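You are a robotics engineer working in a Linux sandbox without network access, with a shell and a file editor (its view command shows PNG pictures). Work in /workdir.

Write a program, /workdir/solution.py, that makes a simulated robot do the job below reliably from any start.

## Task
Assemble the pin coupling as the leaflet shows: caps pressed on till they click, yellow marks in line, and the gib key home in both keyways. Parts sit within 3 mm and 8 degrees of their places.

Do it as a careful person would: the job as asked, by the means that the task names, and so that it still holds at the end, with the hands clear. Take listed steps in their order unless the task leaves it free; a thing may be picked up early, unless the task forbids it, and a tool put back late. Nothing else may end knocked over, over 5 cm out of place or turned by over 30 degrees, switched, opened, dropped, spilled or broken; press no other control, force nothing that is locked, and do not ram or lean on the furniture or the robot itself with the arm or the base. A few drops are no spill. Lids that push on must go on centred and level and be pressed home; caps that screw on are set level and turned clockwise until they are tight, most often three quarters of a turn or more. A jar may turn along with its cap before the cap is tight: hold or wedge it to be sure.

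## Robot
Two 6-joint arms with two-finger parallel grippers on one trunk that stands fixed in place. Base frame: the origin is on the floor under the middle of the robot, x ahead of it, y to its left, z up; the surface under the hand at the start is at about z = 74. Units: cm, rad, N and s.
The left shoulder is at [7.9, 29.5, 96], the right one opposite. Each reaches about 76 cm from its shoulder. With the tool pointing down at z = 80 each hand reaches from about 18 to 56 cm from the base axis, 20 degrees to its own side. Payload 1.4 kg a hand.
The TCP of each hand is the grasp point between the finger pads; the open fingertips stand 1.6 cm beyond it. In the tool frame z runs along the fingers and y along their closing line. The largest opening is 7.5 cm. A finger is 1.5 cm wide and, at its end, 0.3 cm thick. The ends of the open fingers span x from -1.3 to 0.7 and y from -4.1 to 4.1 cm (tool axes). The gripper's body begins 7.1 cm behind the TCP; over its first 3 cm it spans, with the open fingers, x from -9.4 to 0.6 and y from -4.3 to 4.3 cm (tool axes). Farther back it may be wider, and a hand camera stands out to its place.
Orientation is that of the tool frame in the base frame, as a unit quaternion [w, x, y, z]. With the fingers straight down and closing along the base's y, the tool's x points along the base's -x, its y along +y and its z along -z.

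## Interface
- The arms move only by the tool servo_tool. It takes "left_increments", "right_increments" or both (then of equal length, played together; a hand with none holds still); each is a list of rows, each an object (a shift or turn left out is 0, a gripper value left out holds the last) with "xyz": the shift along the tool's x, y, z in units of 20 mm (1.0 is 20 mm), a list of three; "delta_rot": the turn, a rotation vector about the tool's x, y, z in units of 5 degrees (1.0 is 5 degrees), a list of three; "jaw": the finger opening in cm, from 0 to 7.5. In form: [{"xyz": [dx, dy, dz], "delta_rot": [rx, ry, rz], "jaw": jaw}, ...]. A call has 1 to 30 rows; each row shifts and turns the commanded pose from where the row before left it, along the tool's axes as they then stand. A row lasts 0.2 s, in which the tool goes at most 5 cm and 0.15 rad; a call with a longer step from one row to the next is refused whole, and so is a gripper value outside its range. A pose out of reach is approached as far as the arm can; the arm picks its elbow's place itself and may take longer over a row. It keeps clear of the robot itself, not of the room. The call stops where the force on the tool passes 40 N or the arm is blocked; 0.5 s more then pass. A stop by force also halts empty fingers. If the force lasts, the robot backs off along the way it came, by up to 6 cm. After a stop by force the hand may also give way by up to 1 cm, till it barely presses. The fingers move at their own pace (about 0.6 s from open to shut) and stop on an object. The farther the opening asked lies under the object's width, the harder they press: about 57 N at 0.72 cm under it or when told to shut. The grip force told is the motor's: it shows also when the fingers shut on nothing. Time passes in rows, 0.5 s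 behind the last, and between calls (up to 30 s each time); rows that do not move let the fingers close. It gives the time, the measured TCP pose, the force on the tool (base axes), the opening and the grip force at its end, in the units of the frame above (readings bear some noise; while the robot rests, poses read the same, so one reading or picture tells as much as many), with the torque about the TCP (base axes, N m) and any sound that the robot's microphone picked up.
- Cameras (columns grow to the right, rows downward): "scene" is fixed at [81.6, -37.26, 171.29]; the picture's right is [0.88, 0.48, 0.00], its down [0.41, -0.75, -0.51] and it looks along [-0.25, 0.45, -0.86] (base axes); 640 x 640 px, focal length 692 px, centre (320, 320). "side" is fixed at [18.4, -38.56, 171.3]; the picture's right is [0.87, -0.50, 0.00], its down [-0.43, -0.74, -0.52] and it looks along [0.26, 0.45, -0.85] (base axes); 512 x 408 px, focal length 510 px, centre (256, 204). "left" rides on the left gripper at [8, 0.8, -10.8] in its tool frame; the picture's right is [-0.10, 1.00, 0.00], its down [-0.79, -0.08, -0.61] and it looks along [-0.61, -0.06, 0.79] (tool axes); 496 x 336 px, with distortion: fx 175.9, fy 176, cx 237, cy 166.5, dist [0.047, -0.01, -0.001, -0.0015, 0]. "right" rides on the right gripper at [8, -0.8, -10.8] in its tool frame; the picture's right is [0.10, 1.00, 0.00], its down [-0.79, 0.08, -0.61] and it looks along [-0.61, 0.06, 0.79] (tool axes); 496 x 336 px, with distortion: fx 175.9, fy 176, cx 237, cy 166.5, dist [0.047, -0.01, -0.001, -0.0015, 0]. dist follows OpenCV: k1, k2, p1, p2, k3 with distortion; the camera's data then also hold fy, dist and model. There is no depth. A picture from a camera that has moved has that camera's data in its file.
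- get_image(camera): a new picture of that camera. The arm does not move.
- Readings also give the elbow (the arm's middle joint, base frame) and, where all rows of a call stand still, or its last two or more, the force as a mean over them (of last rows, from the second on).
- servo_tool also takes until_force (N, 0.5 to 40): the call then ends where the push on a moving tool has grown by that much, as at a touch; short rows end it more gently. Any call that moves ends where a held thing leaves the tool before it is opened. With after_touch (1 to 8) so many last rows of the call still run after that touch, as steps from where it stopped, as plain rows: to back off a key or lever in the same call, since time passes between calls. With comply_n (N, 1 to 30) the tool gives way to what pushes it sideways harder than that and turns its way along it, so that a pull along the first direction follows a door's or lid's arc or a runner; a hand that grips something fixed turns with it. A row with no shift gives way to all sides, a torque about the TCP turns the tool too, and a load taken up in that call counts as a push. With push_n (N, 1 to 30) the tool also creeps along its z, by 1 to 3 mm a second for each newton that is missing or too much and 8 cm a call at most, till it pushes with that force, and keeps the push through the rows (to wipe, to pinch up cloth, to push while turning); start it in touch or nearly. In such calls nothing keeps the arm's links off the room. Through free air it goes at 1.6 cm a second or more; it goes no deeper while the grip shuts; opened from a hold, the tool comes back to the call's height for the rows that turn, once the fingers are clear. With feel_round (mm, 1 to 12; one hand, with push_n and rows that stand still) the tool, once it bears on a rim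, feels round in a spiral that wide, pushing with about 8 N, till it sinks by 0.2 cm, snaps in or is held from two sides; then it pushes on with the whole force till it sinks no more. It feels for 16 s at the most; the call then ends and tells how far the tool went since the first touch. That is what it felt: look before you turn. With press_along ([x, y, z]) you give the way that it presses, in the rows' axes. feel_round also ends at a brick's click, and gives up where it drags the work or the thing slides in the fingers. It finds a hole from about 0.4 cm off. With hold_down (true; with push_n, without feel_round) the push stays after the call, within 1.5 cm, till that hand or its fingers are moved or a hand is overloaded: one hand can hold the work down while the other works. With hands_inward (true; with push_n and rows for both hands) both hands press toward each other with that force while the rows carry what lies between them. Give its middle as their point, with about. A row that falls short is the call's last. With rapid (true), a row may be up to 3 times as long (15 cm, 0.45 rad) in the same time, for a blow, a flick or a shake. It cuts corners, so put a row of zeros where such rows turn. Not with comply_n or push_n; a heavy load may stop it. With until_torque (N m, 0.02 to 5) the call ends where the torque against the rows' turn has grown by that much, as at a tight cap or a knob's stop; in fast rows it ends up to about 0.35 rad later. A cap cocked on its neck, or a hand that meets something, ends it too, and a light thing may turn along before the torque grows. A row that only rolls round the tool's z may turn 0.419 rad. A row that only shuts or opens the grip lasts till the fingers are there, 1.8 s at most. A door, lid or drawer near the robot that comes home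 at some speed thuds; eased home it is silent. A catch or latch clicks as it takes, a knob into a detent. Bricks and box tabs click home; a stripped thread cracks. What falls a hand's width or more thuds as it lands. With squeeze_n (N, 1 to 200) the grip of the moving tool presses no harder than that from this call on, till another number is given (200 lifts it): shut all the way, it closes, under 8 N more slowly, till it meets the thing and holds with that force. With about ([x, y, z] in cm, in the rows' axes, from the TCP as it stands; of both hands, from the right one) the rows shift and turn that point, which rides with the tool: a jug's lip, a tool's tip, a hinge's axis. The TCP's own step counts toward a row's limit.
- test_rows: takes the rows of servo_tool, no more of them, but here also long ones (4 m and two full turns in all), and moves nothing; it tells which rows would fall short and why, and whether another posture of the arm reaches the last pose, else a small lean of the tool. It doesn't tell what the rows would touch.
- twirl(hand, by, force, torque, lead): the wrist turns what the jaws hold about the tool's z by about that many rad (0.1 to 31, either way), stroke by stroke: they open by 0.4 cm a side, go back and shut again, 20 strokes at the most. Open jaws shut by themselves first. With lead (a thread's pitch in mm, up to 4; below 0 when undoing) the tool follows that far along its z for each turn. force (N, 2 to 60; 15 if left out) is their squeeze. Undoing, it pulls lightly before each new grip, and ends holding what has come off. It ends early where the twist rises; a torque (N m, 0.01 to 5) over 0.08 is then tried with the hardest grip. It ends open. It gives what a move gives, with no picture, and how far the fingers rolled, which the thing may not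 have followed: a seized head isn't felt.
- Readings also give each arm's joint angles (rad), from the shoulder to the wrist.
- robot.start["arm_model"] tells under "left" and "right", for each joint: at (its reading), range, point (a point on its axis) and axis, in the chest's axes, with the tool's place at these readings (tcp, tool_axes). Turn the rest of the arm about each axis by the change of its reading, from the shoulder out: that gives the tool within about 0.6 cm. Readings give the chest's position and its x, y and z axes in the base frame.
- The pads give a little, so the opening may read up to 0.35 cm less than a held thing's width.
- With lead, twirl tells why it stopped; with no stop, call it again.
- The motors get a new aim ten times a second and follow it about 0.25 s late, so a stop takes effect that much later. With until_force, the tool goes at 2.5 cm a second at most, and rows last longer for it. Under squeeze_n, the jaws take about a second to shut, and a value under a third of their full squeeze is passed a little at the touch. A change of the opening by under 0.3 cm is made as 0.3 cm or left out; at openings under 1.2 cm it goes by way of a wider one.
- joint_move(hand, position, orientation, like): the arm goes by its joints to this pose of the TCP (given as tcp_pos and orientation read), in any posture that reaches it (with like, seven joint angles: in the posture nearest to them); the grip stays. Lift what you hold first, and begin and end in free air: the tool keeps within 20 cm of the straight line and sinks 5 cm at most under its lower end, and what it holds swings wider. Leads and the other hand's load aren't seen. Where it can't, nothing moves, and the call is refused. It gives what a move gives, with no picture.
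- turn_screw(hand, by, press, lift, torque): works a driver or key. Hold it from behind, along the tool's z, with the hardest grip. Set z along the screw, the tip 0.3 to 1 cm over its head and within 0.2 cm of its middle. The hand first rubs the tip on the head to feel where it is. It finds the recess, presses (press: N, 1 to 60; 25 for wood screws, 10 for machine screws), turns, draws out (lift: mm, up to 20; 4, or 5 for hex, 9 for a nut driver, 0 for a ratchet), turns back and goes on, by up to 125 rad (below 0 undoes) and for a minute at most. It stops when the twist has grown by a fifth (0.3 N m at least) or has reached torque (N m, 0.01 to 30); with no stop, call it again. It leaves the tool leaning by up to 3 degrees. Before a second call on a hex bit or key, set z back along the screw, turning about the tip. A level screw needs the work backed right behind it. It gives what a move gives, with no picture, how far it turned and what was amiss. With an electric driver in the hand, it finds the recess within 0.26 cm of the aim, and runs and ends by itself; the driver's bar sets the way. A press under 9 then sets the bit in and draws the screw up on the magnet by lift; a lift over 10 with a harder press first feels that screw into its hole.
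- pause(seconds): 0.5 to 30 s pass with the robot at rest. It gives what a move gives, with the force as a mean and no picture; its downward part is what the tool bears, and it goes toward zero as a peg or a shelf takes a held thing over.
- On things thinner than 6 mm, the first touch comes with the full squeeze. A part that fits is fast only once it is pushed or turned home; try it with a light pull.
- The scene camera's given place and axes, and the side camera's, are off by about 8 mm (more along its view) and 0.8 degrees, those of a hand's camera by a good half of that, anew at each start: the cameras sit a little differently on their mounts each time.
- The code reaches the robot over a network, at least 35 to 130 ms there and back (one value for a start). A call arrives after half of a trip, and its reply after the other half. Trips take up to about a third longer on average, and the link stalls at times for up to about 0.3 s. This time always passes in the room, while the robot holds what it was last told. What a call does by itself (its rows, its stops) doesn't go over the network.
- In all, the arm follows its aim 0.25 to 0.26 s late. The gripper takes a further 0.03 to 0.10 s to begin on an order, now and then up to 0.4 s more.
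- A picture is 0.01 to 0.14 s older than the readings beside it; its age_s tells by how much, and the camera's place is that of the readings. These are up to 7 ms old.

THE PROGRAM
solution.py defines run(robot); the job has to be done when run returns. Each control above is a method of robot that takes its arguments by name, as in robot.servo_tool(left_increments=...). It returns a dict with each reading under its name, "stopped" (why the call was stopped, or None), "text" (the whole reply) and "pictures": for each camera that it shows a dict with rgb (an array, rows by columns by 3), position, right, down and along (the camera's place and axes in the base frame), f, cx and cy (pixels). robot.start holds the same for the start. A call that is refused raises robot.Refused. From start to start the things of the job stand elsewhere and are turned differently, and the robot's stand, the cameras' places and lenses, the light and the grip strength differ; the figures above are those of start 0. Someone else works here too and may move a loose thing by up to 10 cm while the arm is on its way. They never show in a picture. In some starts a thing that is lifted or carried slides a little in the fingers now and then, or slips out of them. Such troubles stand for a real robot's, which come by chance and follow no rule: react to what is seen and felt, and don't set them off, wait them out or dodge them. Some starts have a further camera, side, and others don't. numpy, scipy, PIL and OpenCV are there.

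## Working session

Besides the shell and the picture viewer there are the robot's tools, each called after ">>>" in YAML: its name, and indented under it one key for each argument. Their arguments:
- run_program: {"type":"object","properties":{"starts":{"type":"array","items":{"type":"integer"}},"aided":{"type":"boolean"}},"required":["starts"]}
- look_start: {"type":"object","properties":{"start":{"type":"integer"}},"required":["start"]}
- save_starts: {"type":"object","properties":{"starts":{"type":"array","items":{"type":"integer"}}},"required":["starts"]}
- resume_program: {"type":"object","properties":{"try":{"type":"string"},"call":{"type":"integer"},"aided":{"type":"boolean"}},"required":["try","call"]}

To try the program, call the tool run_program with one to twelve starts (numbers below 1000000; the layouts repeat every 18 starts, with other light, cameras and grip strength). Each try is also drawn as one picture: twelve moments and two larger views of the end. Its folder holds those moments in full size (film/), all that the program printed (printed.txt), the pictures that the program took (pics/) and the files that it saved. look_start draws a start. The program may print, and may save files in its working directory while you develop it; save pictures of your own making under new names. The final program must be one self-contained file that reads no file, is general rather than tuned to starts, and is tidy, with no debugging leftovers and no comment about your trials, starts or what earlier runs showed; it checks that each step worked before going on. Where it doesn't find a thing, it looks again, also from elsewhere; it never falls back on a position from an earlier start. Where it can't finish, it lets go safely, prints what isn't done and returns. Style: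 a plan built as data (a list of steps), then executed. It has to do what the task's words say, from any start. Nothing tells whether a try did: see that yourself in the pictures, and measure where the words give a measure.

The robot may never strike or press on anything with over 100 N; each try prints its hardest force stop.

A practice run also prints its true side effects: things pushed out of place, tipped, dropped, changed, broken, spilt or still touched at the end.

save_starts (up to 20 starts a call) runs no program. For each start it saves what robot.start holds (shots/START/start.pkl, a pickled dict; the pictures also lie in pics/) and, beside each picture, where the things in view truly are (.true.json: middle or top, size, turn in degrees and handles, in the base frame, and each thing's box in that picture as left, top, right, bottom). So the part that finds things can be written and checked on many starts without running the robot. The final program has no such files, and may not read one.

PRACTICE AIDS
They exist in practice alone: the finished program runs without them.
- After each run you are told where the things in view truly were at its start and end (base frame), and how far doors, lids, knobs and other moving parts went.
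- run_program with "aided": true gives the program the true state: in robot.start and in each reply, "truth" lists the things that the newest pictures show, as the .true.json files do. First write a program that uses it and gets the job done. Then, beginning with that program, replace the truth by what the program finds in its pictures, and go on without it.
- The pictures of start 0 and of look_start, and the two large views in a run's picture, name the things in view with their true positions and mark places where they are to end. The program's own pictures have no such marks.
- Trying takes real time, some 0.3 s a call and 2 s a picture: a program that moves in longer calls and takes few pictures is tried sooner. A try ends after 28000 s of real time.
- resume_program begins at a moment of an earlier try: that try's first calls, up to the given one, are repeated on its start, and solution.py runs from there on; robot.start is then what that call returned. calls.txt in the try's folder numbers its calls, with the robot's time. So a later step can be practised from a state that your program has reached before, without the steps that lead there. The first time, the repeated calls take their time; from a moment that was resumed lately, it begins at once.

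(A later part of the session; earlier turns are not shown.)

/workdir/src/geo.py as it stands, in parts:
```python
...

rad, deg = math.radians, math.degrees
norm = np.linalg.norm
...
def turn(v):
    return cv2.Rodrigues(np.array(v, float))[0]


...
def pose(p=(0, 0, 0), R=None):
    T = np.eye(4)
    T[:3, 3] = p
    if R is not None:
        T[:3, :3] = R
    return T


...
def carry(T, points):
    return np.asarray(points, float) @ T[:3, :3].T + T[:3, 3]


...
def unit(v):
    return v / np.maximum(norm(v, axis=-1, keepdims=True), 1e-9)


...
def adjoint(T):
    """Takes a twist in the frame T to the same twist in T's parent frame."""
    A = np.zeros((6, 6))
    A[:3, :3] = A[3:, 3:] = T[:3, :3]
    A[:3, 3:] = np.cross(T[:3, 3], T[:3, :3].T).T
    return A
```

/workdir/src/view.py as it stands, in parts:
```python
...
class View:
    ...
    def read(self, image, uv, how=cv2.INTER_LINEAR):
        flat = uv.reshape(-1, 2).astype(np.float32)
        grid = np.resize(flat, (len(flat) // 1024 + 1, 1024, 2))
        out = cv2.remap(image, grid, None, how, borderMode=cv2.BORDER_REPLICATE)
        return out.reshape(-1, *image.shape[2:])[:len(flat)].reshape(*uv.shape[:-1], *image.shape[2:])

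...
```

View /workdir/v/a.png

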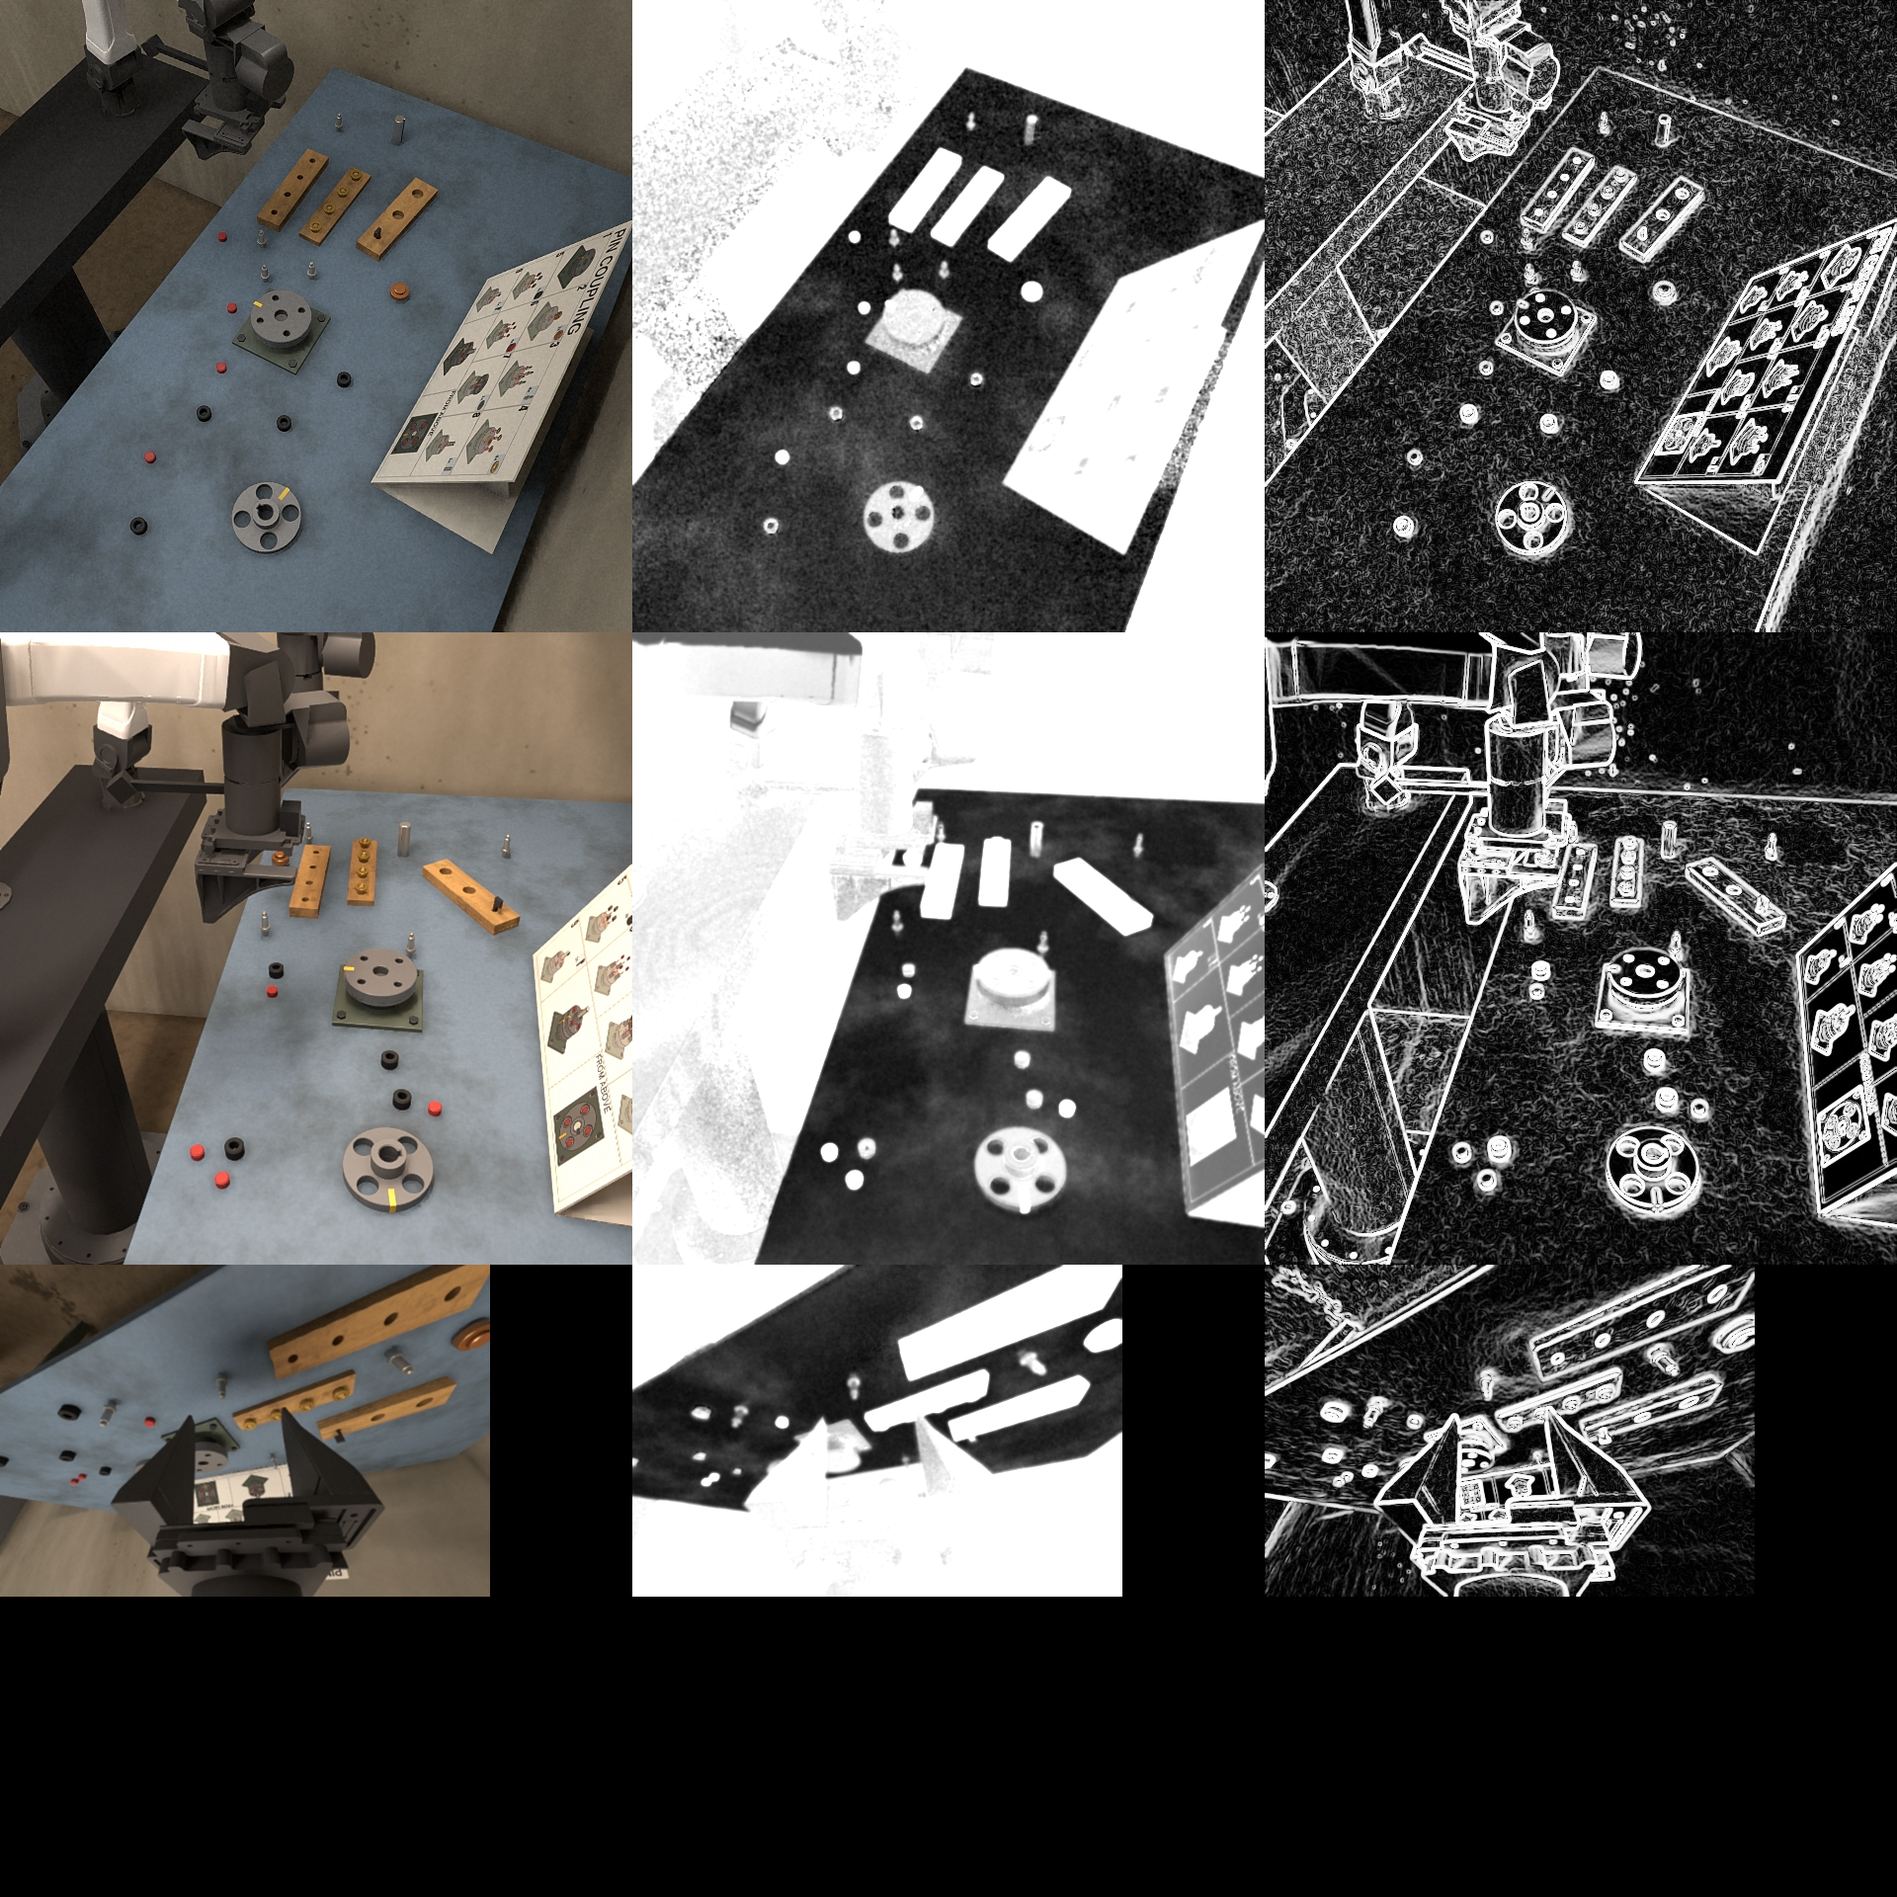

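```bash
cd /workdir
mkdir -p p dev && cp src/geo.py p/10_geo.py && python3 - <<'E'
s=open('/workdir/p/10_geo.py').read()
s=s[s.index('rad, deg'):]
open('/workdir/p/10_geo.py','w').write(s+'''

def ramp(x, low, high):
    return np.clip((x - low) / (high - low), 0, 1)


def angle_between(a, b):
    return math.atan2(norm(np.cross(a, b)), a @ b)


def azimuth(v):
    return math.atan2(v[1], v[0])


def spread_of(*sigmas):
    """A covariance of twists, from three deviations in cm and three in degrees."""
    return np.diag(np.r_[sigmas[:3], np.radians(sigmas[3:])] ** 2)


def spread_in(T, spread):
    """The covariance of a twist in the frame T, as one in T's parent frame."""
    return adjoint(T) @ spread @ adjoint(T).T


def disc(radius, step):
    """The points of a square grid that lie in a circle."""
    g = np.arange(-int(radius / step), int(radius / step) + 1) * step
    points = np.stack(np.meshgrid(g, g), -1).reshape(-1, 2)
    return points[norm(points, axis=1) <= radius + 1e-9]
''')
E
cat > p/00_head.py <<'E'
"""Assembles the pin coupling in the leaflet's order.

One Kalman filter holds the poses of all things and cameras and the arms' own errors. It is fed by
fitting the things' outlines to the pictures. Each part is gripped, lined up over its seat by sight,
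pushed home and looked at again before the next step. Lengths are in cm, angles in rad.
"""
import math
from dataclasses import dataclass
from functools import cached_property, lru_cache

import cv2
import numpy as np
from scipy.linalg import block_diag
from scipy.spatial import ConvexHull
from scipy.spatial.distance import cdist
from scipy.spatial.transform import Rotation

E
cat > p/20_kin.py <<'E'


# ---------------------------------------------------------------- the arms' geometry

SIDES = {"left": 1, "right": -1}
LINKS = (((6, 0, 96), Z, 0), ((2, 0, 0), Y, 0), ((0, 0, 26.4), Y, -math.pi / 2),
         ((24.5, 0, 6), Y, -math.pi / 2), ((0, 0, -7.4), X, 0), ((0, 0, 0), Z, 0))
UPPER_ARM, FOREARM, FOREARM_BEND = 26.4, math.hypot(24.5, 6), math.atan2(6, 24.5)
WRIST_TO_TCP = np.array([4.4, 0, 16.63])
LOW = np.array([-2.58, -1.53, 0.30, -1.53, -1.53, -2.05])
HIGH = np.array([2.58, 2.05, 3.05, 1.53, 1.53, 2.05])
DOWN = np.diag([-1.0, 1.0, -1.0])


def root_of(side):
    return np.array([6.0, 30.0 * side, 96.0])


def chain(side, q):
    """The tool's pose at the joint angles q, and each joint's place and axis."""
    p, R, places, axes = 30.0 * side * Y, np.eye(3), [], []
    for (link, axis, zero), angle in zip(LINKS, q):
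        p = p + R @ link
        R = R @ turn(axis * (angle + zero))
        places.append(p)
        axes.append(R @ axis)
    return pose(p + R @ DOWN @ WRIST_TO_TCP, R @ DOWN), np.array(places), np.array(axes)


def angles_of(side, T):
    """The joint angles for a tool pose. Beyond the arm's length the elbow comes out under its limit."""
    wrist = T[:3, 3] - T[:3, :3] @ WRIST_TO_TCP - root_of(side)
    swing = azimuth(wrist)
    M = turn(-swing * Z) @ T[:3, :3] @ DOWN
    pitch = math.atan2(M[0, 2], M[2, 2])
    u, v = math.hypot(*wrist[:2]) - 2 + 7.4 * math.sin(pitch), wrist[2] + 7.4 * math.cos(pitch)
    c = (u * u + v * v - UPPER_ARM ** 2 - FOREARM ** 2) / (2 * UPPER_ARM * FOREARM)
    bend = math.acos(max(c, -1)) if c <= 1 else -1.0
    shoulder = math.atan2(u, v) - math.atan2(FOREARM * math.sin(bend), UPPER_ARM + FOREARM * math.cos(bend))
    elbow = bend + FOREARM_BEND
    return np.array([swing, shoulder, elbow, pitch - shoulder - elbow + math.pi,
                     -math.asin(np.clip(M[1, 2], -1, 1)), math.atan2(M[1, 0], M[1, 1])])


def leeway(q):
    """How far the joints are from their limits."""
    return min((q - LOW).min(), (HIGH - q).min())


def attitude(heading, tilt):
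    """The fingers point down and, by tilt, toward the heading; they close on a level line across it."""
    return turn(heading * Z) @ turn(-tilt * Y) @ DOWN


def tilt_of(T):
    return math.atan2(-T[2, 0], -T[2, 2])


def sag_rates(places, axes, tool):
    """The weight's torque on joints 2 to 5, each as a share of its usual size."""
    masses = np.array([1.2, 1.0, 0.45, 0.4, 0.7])
    centres = np.array([places[1:3].mean(0), places[2:4].mean(0), places[3:5].mean(0),
                        places[4], carry(tool, (-4.4, 0, -9.6))])
    torques = [0.098 * masses[j - 1:] @ np.cross(centres[j - 1:] - places[j], -Z) @ axes[j] for j in range(1, 5)]
    return np.array(torques) / (8, 5, 1, 1)


def mount_of(side):
    """The hand camera's nominal pose in the tool frame."""
    along = unit(np.array([-0.609, -0.060 * side, 0.791]))
    right = unit(np.cross(along, Z))
    return pose((8, 0.8 * side, -10.8), np.c_[right, np.cross(along, right), along])
E
cat > p/30_shape.py <<'E'


# ---------------------------------------------------------------- shapes

class Drum:
    """An upright cylinder, less its holes."""

    def __init__(self, r, z0, z1, at=(0, 0), holes=()):
        self.r, self.z0, self.z1, self.at, self.holes = r, z0, z1, np.array(at, float), holes
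        a = np.linspace(0, 2 * math.pi, 24, endpoint=False)
        ring = self.at + r * np.c_[np.cos(a), np.sin(a)]
        self.corners = np.vstack([np.c_[ring, np.full(len(a), z)] for z in (z0, z1)])

    def span(self, o, d, grow):
        """Where the rays from o along d enter and leave."""
        q, e = o[:, :2] - self.at, d[:, :2]
        a, b = (e * e).sum(1) + 1e-12, (q * e).sum(1)
        square = b * b - a * ((q * q).sum(1) - (self.r + grow) ** 2)
        root = np.sqrt(np.maximum(square, 0))
        dz = np.where(abs(d[:, 2]) < 1e-9, 1e-9, d[:, 2])
        u, v = (self.z0 - grow - o[:, 2]) / dz, (self.z1 + grow - o[:, 2]) / dz
        near = np.maximum((-b - root) / a, np.minimum(u, v))
        far = np.minimum((-b + root) / a, np.maximum(u, v))
        return near, np.where(square > 0, far, near - 1)

    def distance(self, p):
        side = norm(p[:, :2] - self.at, axis=1) - self.r
        ends = np.maximum(self.z0 - p[:, 2], p[:, 2] - self.z1)
        return np.where((side > 0) & (ends > 0), np.hypot(side, ends), np.maximum(side, ends))


class Hull:
    """The convex hull of some corners."""

    holes = ()

    def __init__(self, corners):
        self.corners = np.array(corners, float)
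        self.planes = np.unique(ConvexHull(self.corners).equations.round(6), axis=0)

    def span(self, o, d, grow):
        out = o @ self.planes[:, :3].T + self.planes[:, 3] - grow
        rate = d @ self.planes[:, :3].T
        t = -out / np.where(abs(rate) < 1e-9, 1e-9, rate)
        return np.where(rate < -1e-9, t, -1e9).max(1), np.where(rate >= -1e-9, t, 1e9).min(1)

    def distance(self, p):
        return (p @ self.planes[:, :3].T + self.planes[:, 3]).max(1)


def block(xs, ys, zs):
    return Hull([(x, y, z) for x in xs for y in ys for z in zs])


def skin_of(solid, step):
    """Points about a step apart all over a solid, its corners among them."""
    points = [solid.corners]
    for a, b, c in solid.corners[ConvexHull(solid.corners).simplices]:
        n = int(max(norm(b - a), norm(c - a), norm(c - b)) / step) + 1
        u, v = np.triu_indices(n + 1)
        points.append(a + np.outer(u, b - a) / n + np.outer(n - v, c - a) / n)
    points = np.vstack(points)
    return points[np.unique(np.round(points / step), axis=0, return_index=True)[1]]


class Shape:
    """Solids that hide what is behind them, and the edges that they show in a picture."""

    def __init__(self, *solids, slack=-0.04):
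        self.solids, self.slack = list(solids), slack
        self.rims, self.walls, self.lines = [], [], []

    def drum(self, r, z0, z1, bevel=(0, 0), at=(0, 0), holes=(), notch=0):
        """Adds a cylinder. bevel gives the chamfers of its two rims, notch the half width of a gap toward +y."""
        self.solids.append(Drum(r, z0, z1, at, holes))
        self.walls.append((r, z0 + bevel[0], z1 - bevel[1], at, notch))
        self.rims += [(r, z1, at, 1, 1, bevel[1], notch), (r, z0, at, 1, -1, bevel[0], notch)]
        return self

    def mouth(self, r, z, at=(0, 0), up=1, bevel=0.05, notch=0):
        self.rims.append((r, z, at, -1, up, bevel, notch))
        return self

    def path(self, *points):
        self.lines += [(np.array(a, float), np.array(b, float)) for a, b in zip(points, points[1:])]
        return self

    def box(self, xs, ys, zs):
        self.solids.append(block(xs, ys, zs))
        outline = [(xs[i], ys[j]) for i, j in ((0, 0), (1, 0), (1, 1), (0, 1), (0, 0))]
        for z in zs:
            self.path(*[(x, y, z) for x, y in outline])
        for x, y in outline[1:]:
            self.path((x, y, zs[0]), (x, y, zs[1]))
        return self

    @cached_property
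    def corners(self):
        return np.vstack([solid.corners for solid in self.solids])

    @cached_property
    def middle(self):
        return (self.corners.min(0) + self.corners.max(0)) / 2

    @cached_property
    def radius(self):
        return norm(self.corners - self.middle, axis=1).max()

    @cached_property
    def skin(self):
        return np.vstack([skin_of(solid, 0.5) for solid in self.solids])

    def distance(self, p):
        return np.min([solid.distance(p) for solid in self.solids], axis=0)

    def may_hide(self, T, eye, point, radius):
        way, off = eye - point, carry(T, self.middle) - point
        return norm(off - np.clip(off @ way / (way @ way), 0, 1) * way) < self.radius + radius

    def hides(self, points, eye, grow=-0.04):
        """Which of the points the shape hides from the eye."""
        way, reach, hidden = unit(eye - points), norm(eye - points, axis=1), np.zeros(len(points), bool)
        for solid in self.solids:
            near, far = solid.span(points, way, grow)
            near, far = np.maximum(near, 0.03), np.minimum(far, reach)
            if solid.holes and (far > near).any():
                spans = [hole.span(points, way, 0.05 + max(grow, 0)) for hole in solid.holes]
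                for a, b in spans + spans[::-1]:
                    near = np.where((a <= near) & (b > near), b, near)
            hidden |= far > near
        return hidden

    def edges(self, eye, step):
        """Points on the edges that the eye sees, their tangents, and their weights: creases count less."""
        parts = []

        def add_line(a, b):
            n = max(1, int(norm(b - a) / step))
            p = a + np.outer((np.arange(n) + 0.5) / n, b - a)
            parts.append(np.c_[p, p, np.tile(unit(b - a), (n, 1)), np.ones(n)])

        for r, z, at, out, up, bevel, notch in self.rims:
            n = max(10, int(2 * math.pi * r / step))
            a = (np.arange(n) + 0.5) * 2 * math.pi / n
            radial = np.c_[np.cos(a), np.sin(a), np.zeros(n)]
            p = np.r_[at, z] + r * radial
            flat, side = up * (eye - p)[:, 2], out * ((eye - p) * radial).sum(1)
            crease = (flat > 0) & (side > 0)
            share = np.where(crease, 0.5, (flat > 0) != (flat + side > 0))[:, None]
            shown = p - bevel * (share * out * radial + (1 - share) * up * Z)
            keep = ((flat > 0) | (side > 0)) & ((abs(p[:, 0]) >= notch) | (p[:, 1] < 0))
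            parts.append(np.c_[shown, p, -radial[:, 1], radial[:, 0], np.zeros(n), 1 - 0.5 * crease][keep])
        for r, z0, z1, at, notch in self.walls:
            v = eye[:2] - at
            for sign in (1, -1) if norm(v) > 1.2 * r else ():
                a = azimuth(v) + sign * math.acos(r / norm(v))
                x, y = at + r * np.array([math.cos(a), math.sin(a)])
                if abs(x) >= notch or y < 0:
                    add_line(np.array([x, y, z0]), np.array([x, y, z1]))
        for a, b in self.lines:
            add_line(a, b)
        table = np.vstack(parts)
        table = table[~self.hides(table[:, 3:6], eye)]
        return table[:, :3], table[:, 6:9], table[:, 9]
E
cat > p/40_parts.py <<'E'


# ---------------------------------------------------------------- the things of the job
# Each has z along its axis and its origin under its foot. Marks lie toward +x, keyways toward +y.

TABLE = 74.0
PLATE_TOP, FLANGE_TOP, HUB_TOP = 0.8, 5.2, 3.4
PIN_PLACES = [(3.4 * math.cos(a), 3.4 * math.sin(a)) for a in np.radians([45, 135, 225, 315])]
RACK_PITCH = (-7.2, -2.4, 2.4, 7.2)


def marked(shape, start, z):
    return shape.path((4.8, 0.3, z), (start, 0.3, z), (start, -0.3, z), (4.8, -0.3, z))


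def lower_half():
    holes = [Drum(0.53, FLANGE_TOP - 1.6, 9, at) for at in PIN_PLACES] + [Drum(1.03, FLANGE_TOP - 1, 9)]
    shape = Shape(Drum(3, PLATE_TOP, FLANGE_TOP - 1)).box((-6, 6), (-6, 6), (0, PLATE_TOP))
    shape.drum(4.9, FLANGE_TOP - 1.8, FLANGE_TOP, (0, 0.03), holes=holes).mouth(1.0, FLANGE_TOP, bevel=0.06)
    for at in PIN_PLACES:
        shape.mouth(0.5, FLANGE_TOP, at, bevel=0.06)
        shape.solids.append(Drum(0.7, PLATE_TOP, PLATE_TOP + 0.5, 4.8 * np.sign(at)))
    return marked(shape, 3.52, FLANGE_TOP)


def upper_half():
    shape = Shape().drum(4.9, 0, 1.4, (0.05, 0.05), holes=[Drum(1.15, -1, 3, at) for at in PIN_PLACES])
    shape.drum(1.9, 1.4, HUB_TOP, (0, 0.05), holes=[Drum(1.02, 1, 4), block((-0.33, 0.33), (0, 1.36), (1, 4))])
    for at in PIN_PLACES:
        shape.mouth(1.15, 1.4, at).mouth(1.15, 0, at, up=-1)
    shape.mouth(1.02, HUB_TOP, notch=0.36)
    shape.path((0.34, 1.02, HUB_TOP), (0.34, 1.36, HUB_TOP), (-0.34, 1.36, HUB_TOP), (-0.34, 1.02, HUB_TOP))
    return marked(shape, 3.0, 1.4)


def shaft():
    shape = Shape().drum(1.0, 0, 6.2, (0.08, 0.08), holes=[block((-0.33, 0.33), (0.68, 2), (-1, 7))], notch=0.33)
    return shape.path((0.33, 0.94, 0), (0.33, 0.94, 6.2), (0.33, 0.68, 6.2),
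                      (-0.33, 0.68, 6.2), (-0.33, 0.94, 6.2), (-0.33, 0.94, 0))


def gib_key():
    shape = Shape(block((-0.3, 0.3), (-0.3, 0.3), (0, 2.6)), block((-0.3, 0.3), (-0.3, 1.1), (2.5, 3.9)))
    profile = [(-0.3, 0), (0.3, 0), (0.3, 2.5), (1.1, 2.5), (1.1, 3.9), (-0.3, 3.9), (-0.3, 0)]
    for x in (-0.3, 0.3):
        shape.path(*[(x, y, z) for y, z in profile])
    for y, z in profile[1:]:
        shape.path((-0.3, y, z), (0.3, y, z))
    return shape


def pin():
    shape = Shape().drum(0.5, 0, 1.4, (0.1, 0)).drum(0.8, 1.4, 1.8, (0.03, 0.04))
    return shape.drum(0.5, 1.8, 3.8, (0, 0.1)).drum(0.35, 3.8, 4.5, (0, 0.1))


def centring_piece():
    return Shape().drum(1.0, 0, 0.6, (0.1, 0)).drum(1.6, 0.6, 1.6, (0.05, 0.05)).drum(1.0, 1.6, 2.2, (0, 0.1))


def ring(height):
    shape = Shape().drum(1.1, 0, height, (0.04, 0.04), holes=[Drum(0.53, -1, 3)])
    return shape.mouth(0.53, height).mouth(0.53, 0, up=-1)


def rack(width, height, holes=(), pegs=()):
    shape = Shape().box((-9.6, 9.6), (-width / 2, width / 2), (0, height))
    for x, r in holes:
        shape.mouth(r, height, (x, 0), bevel=0)
    for x in pegs:
        shape.drum(0.8, height, 2.0, at=(x, 0))
    return shape


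def leaflet():
    return Shape(Hull([(x, y, z) for y in (-21, 21) for x, z in ((0, 0), (11, 27.5), (19, 0))]))


@dataclass(eq=False)
class Kind:
    name: str
    shape: Shape
    colour: str
    count: int = 1
    rests: tuple = (0,)      # the tilts, in degrees, at which it can rest on a table
    keyed: bool = False      # its turn about its own axis matters
    two_way: bool = False    # either end may be up
    mark: tuple = None       # where its yellow mark is
    sockets: tuple = ()      # (x, z, the name of what stands there)
    width: float = 0         # between the fingers; 0 for what is never moved
    pinch: tuple = None      # the point between the pads
    tips: float = 0          # how high above its foot the fingertips end
    squeeze: float = 200


BASE = Kind("lower half", lower_half(), "grey", keyed=True, mark=(4.2, 0, FLANGE_TOP))
LEAFLET = Kind("leaflet", leaflet(), "grey", keyed=True)
PIN_RACK = Kind("pin rack", rack(4.4, 2.0, [(x, 0.56) for x in RACK_PITCH]), "tan", keyed=True,
                sockets=tuple((x, 0.6, "pin") for x in RACK_PITCH))
WASHER_RACK = Kind("washer rack", rack(4.4, 1.2, pegs=RACK_PITCH), "tan", keyed=True,
                   sockets=tuple((x, 2.0, "washer") for x in RACK_PITCH))
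KEY_RACK = Kind("key rack", rack(5.6, 2.0, [(-6.4, 1.06), (0, 1.06), (6.4, 0.5)]), "tan", keyed=True,
                sockets=((6.4, 0.6, "gib key"),))
CENTRING = Kind("centring piece", centring_piece(), "tan", rests=(0, 43, 90), two_way=True,
                width=3.2, pinch=(0, 0, 1.25), tips=0.8)
PIN = Kind("pin", pin(), "grey", 4, rests=(0, 100, 78), width=1.0, pinch=(0, 0, 2.8), tips=2.15)
WASHER = Kind("washer", ring(0.4), "tan", 4, two_way=True, width=2.2, pinch=(0, 0, 0.2), tips=-0.25)
BUFFER = Kind("buffer", ring(1.6), "dark", 4, rests=(0, 90), two_way=True,
              width=2.2, pinch=(0, 0, 0.95), tips=0.4, squeeze=20)
CAP = Kind("cap", Shape().drum(0.8, 0, 1.0, (0.03, 0.06)), "red", 4, rests=(0, 90),
           width=1.6, pinch=(0, 0, 0.6), tips=0.2, squeeze=30)
UPPER = Kind("upper half", upper_half(), "grey", keyed=True, mark=(3.9, 0, 1.4),
             width=3.8, pinch=(0, 0, 2.4), tips=1.75)
SHAFT = Kind("shaft", shaft(), "grey", rests=(0, 90), keyed=True, two_way=True,
             width=2.0, pinch=(0, 0, 4.6), tips=3.9)
KEY = Kind("gib key", gib_key(), "dark", rests=(90, -90), keyed=True, width=0.6, pinch=(0, 0.75, 3.3), tips=2.8)
FIXTURES = (BASE, PIN_RACK, WASHER_RACK, KEY_RACK)
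PARTS = (UPPER, SHAFT, CENTRING, PIN, BUFFER, CAP, WASHER, KEY)


# ---------------------------------------------------------------- the gripper, in the tool frame

PAD_NEAR, PAD_FAR, PAD_END, PAD_FLARE = 0.25, -0.85, 1.6, 0.92
FINGER = ((PAD_END, -0.03, 0.28), (-1.11, 0.1, 0.77), (-4.9, 0.28, 2.35), (-7.1, 0.28, 2.35))  # z, inner y, outer y
HAND_BODY = (block((-9.4, 0.6), (-4.3, 4.3), (-10.8, -6.6)), block((-8.2, -0.6), (-3.8, 3.8), (-21, -10.8)))
HAND_CAMERA = (block((-1, 8), (-1.4, 1.4), (-12.6, -11.2)),
               Hull([(x, y, z) for y in (-2.4, 2.4) for x, z in ((8.4, -10.2), (10, -12), (8.4, -13.4), (6.8, -11.6))]))


def pad_far_edge(z):
    return PAD_FAR - PAD_FLARE * (PAD_END - z)


def finger_solids(sign, width):
    def section(z, inner, outer):
        return [(x, sign * (width / 2 + y), z) for x in (PAD_NEAR, pad_far_edge(z)) for y in (inner, outer)]
    return [Hull(section(*a) + section(*b)) for a, b in zip(FINGER, FINGER[1:])]


@lru_cache(maxsize=200)
def gripper(width):
    """Fingers and body at an opening, with the finger edges that the hand's own camera sees."""
    shape = Shape(*finger_solids(1, width), *finger_solids(-1, width), *HAND_BODY, slack=0.05)
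    for sign in (1, -1):
        shape.path(*[(PAD_NEAR, sign * (width / 2 + y), z) for z, y in [(PAD_END, 0.05)] + [(f[0], f[2]) for f in FINGER[:3]]])
        shape.path(*[(pad_far_edge(z), sign * (width / 2 + y), z) for z, y, _ in FINGER[:2]])
    return shape


@lru_cache(maxsize=1)
def hand_skin():
    """Points on the shut hand: each with the side that it moves to on opening and the room that it needs."""
    rows = []
    for sign in (1, -1):
        for solid, step in zip(finger_solids(sign, 0), (0.3, 0.6, 0.9)):
            p = skin_of(solid, step)
            rows.append(np.c_[p, np.full(len(p), sign), 0.12 + 0.06 * (PAD_END - p[:, 2])])
    for solid, step in zip(HAND_BODY + HAND_CAMERA, (1.0, 2.0, 0.8, 0.8)):
        p = skin_of(solid, step)
        rows.append(np.c_[p, np.zeros(len(p)), np.full(len(p), 0.7)])
    return np.vstack(rows)
E
cat > build.py <<'E'
import sys,glob
def source(dev=()):
    s=''.join(open(f).read() for f in sorted(glob.glob('/workdir/p/*.py')))
    return s+''.join('\n\n'+open(f'/workdir/dev/{d}.py').read() for d in dev)
if __name__=='__main__':
    s=source(sys.argv[1:]); compile(s,'solution.py','exec'); open('/workdir/solution.py','w').write(s); print(s.count('\n'),'lines')
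E
python3 - <<'E'
import sys; sys.path.insert(0,'/workdir')
from build import source
exec(source())
print(len(hand_skin()), mount_of(1), mount_of(-1))
q=np.array([.2,.5,1.2,.6,.3,-.4]); T,p,a=chain(1,q); print(angles_of(1,T), sag_rates(p,a,T), tilt_of(pose(R=attitude(1,.5))))
E
```

```text
1774 [[ -0.09804746  -0.787125    -0.60895068   8.        ]
 [  0.99518174  -0.07754926  -0.05999514   0.8       ]
 [  0.          -0.61189897   0.79093594 -10.8       ]
 [  0.           0.           0.           1.        ]] [[  0.09804746  -0.787125    -0.60895068   8.        ]
 [  0.99518174   0.07754926   0.05999514  -0.8       ]
 [ -0.          -0.61189897   0.79093594 -10.8       ]
 [  0.           0.           0.           1.        ]]
[ 0.2  0.5  1.2  0.6  0.3 -0.4] [ 1.25044983  1.21928678  1.06010099 -0.09495565] 0.5
```

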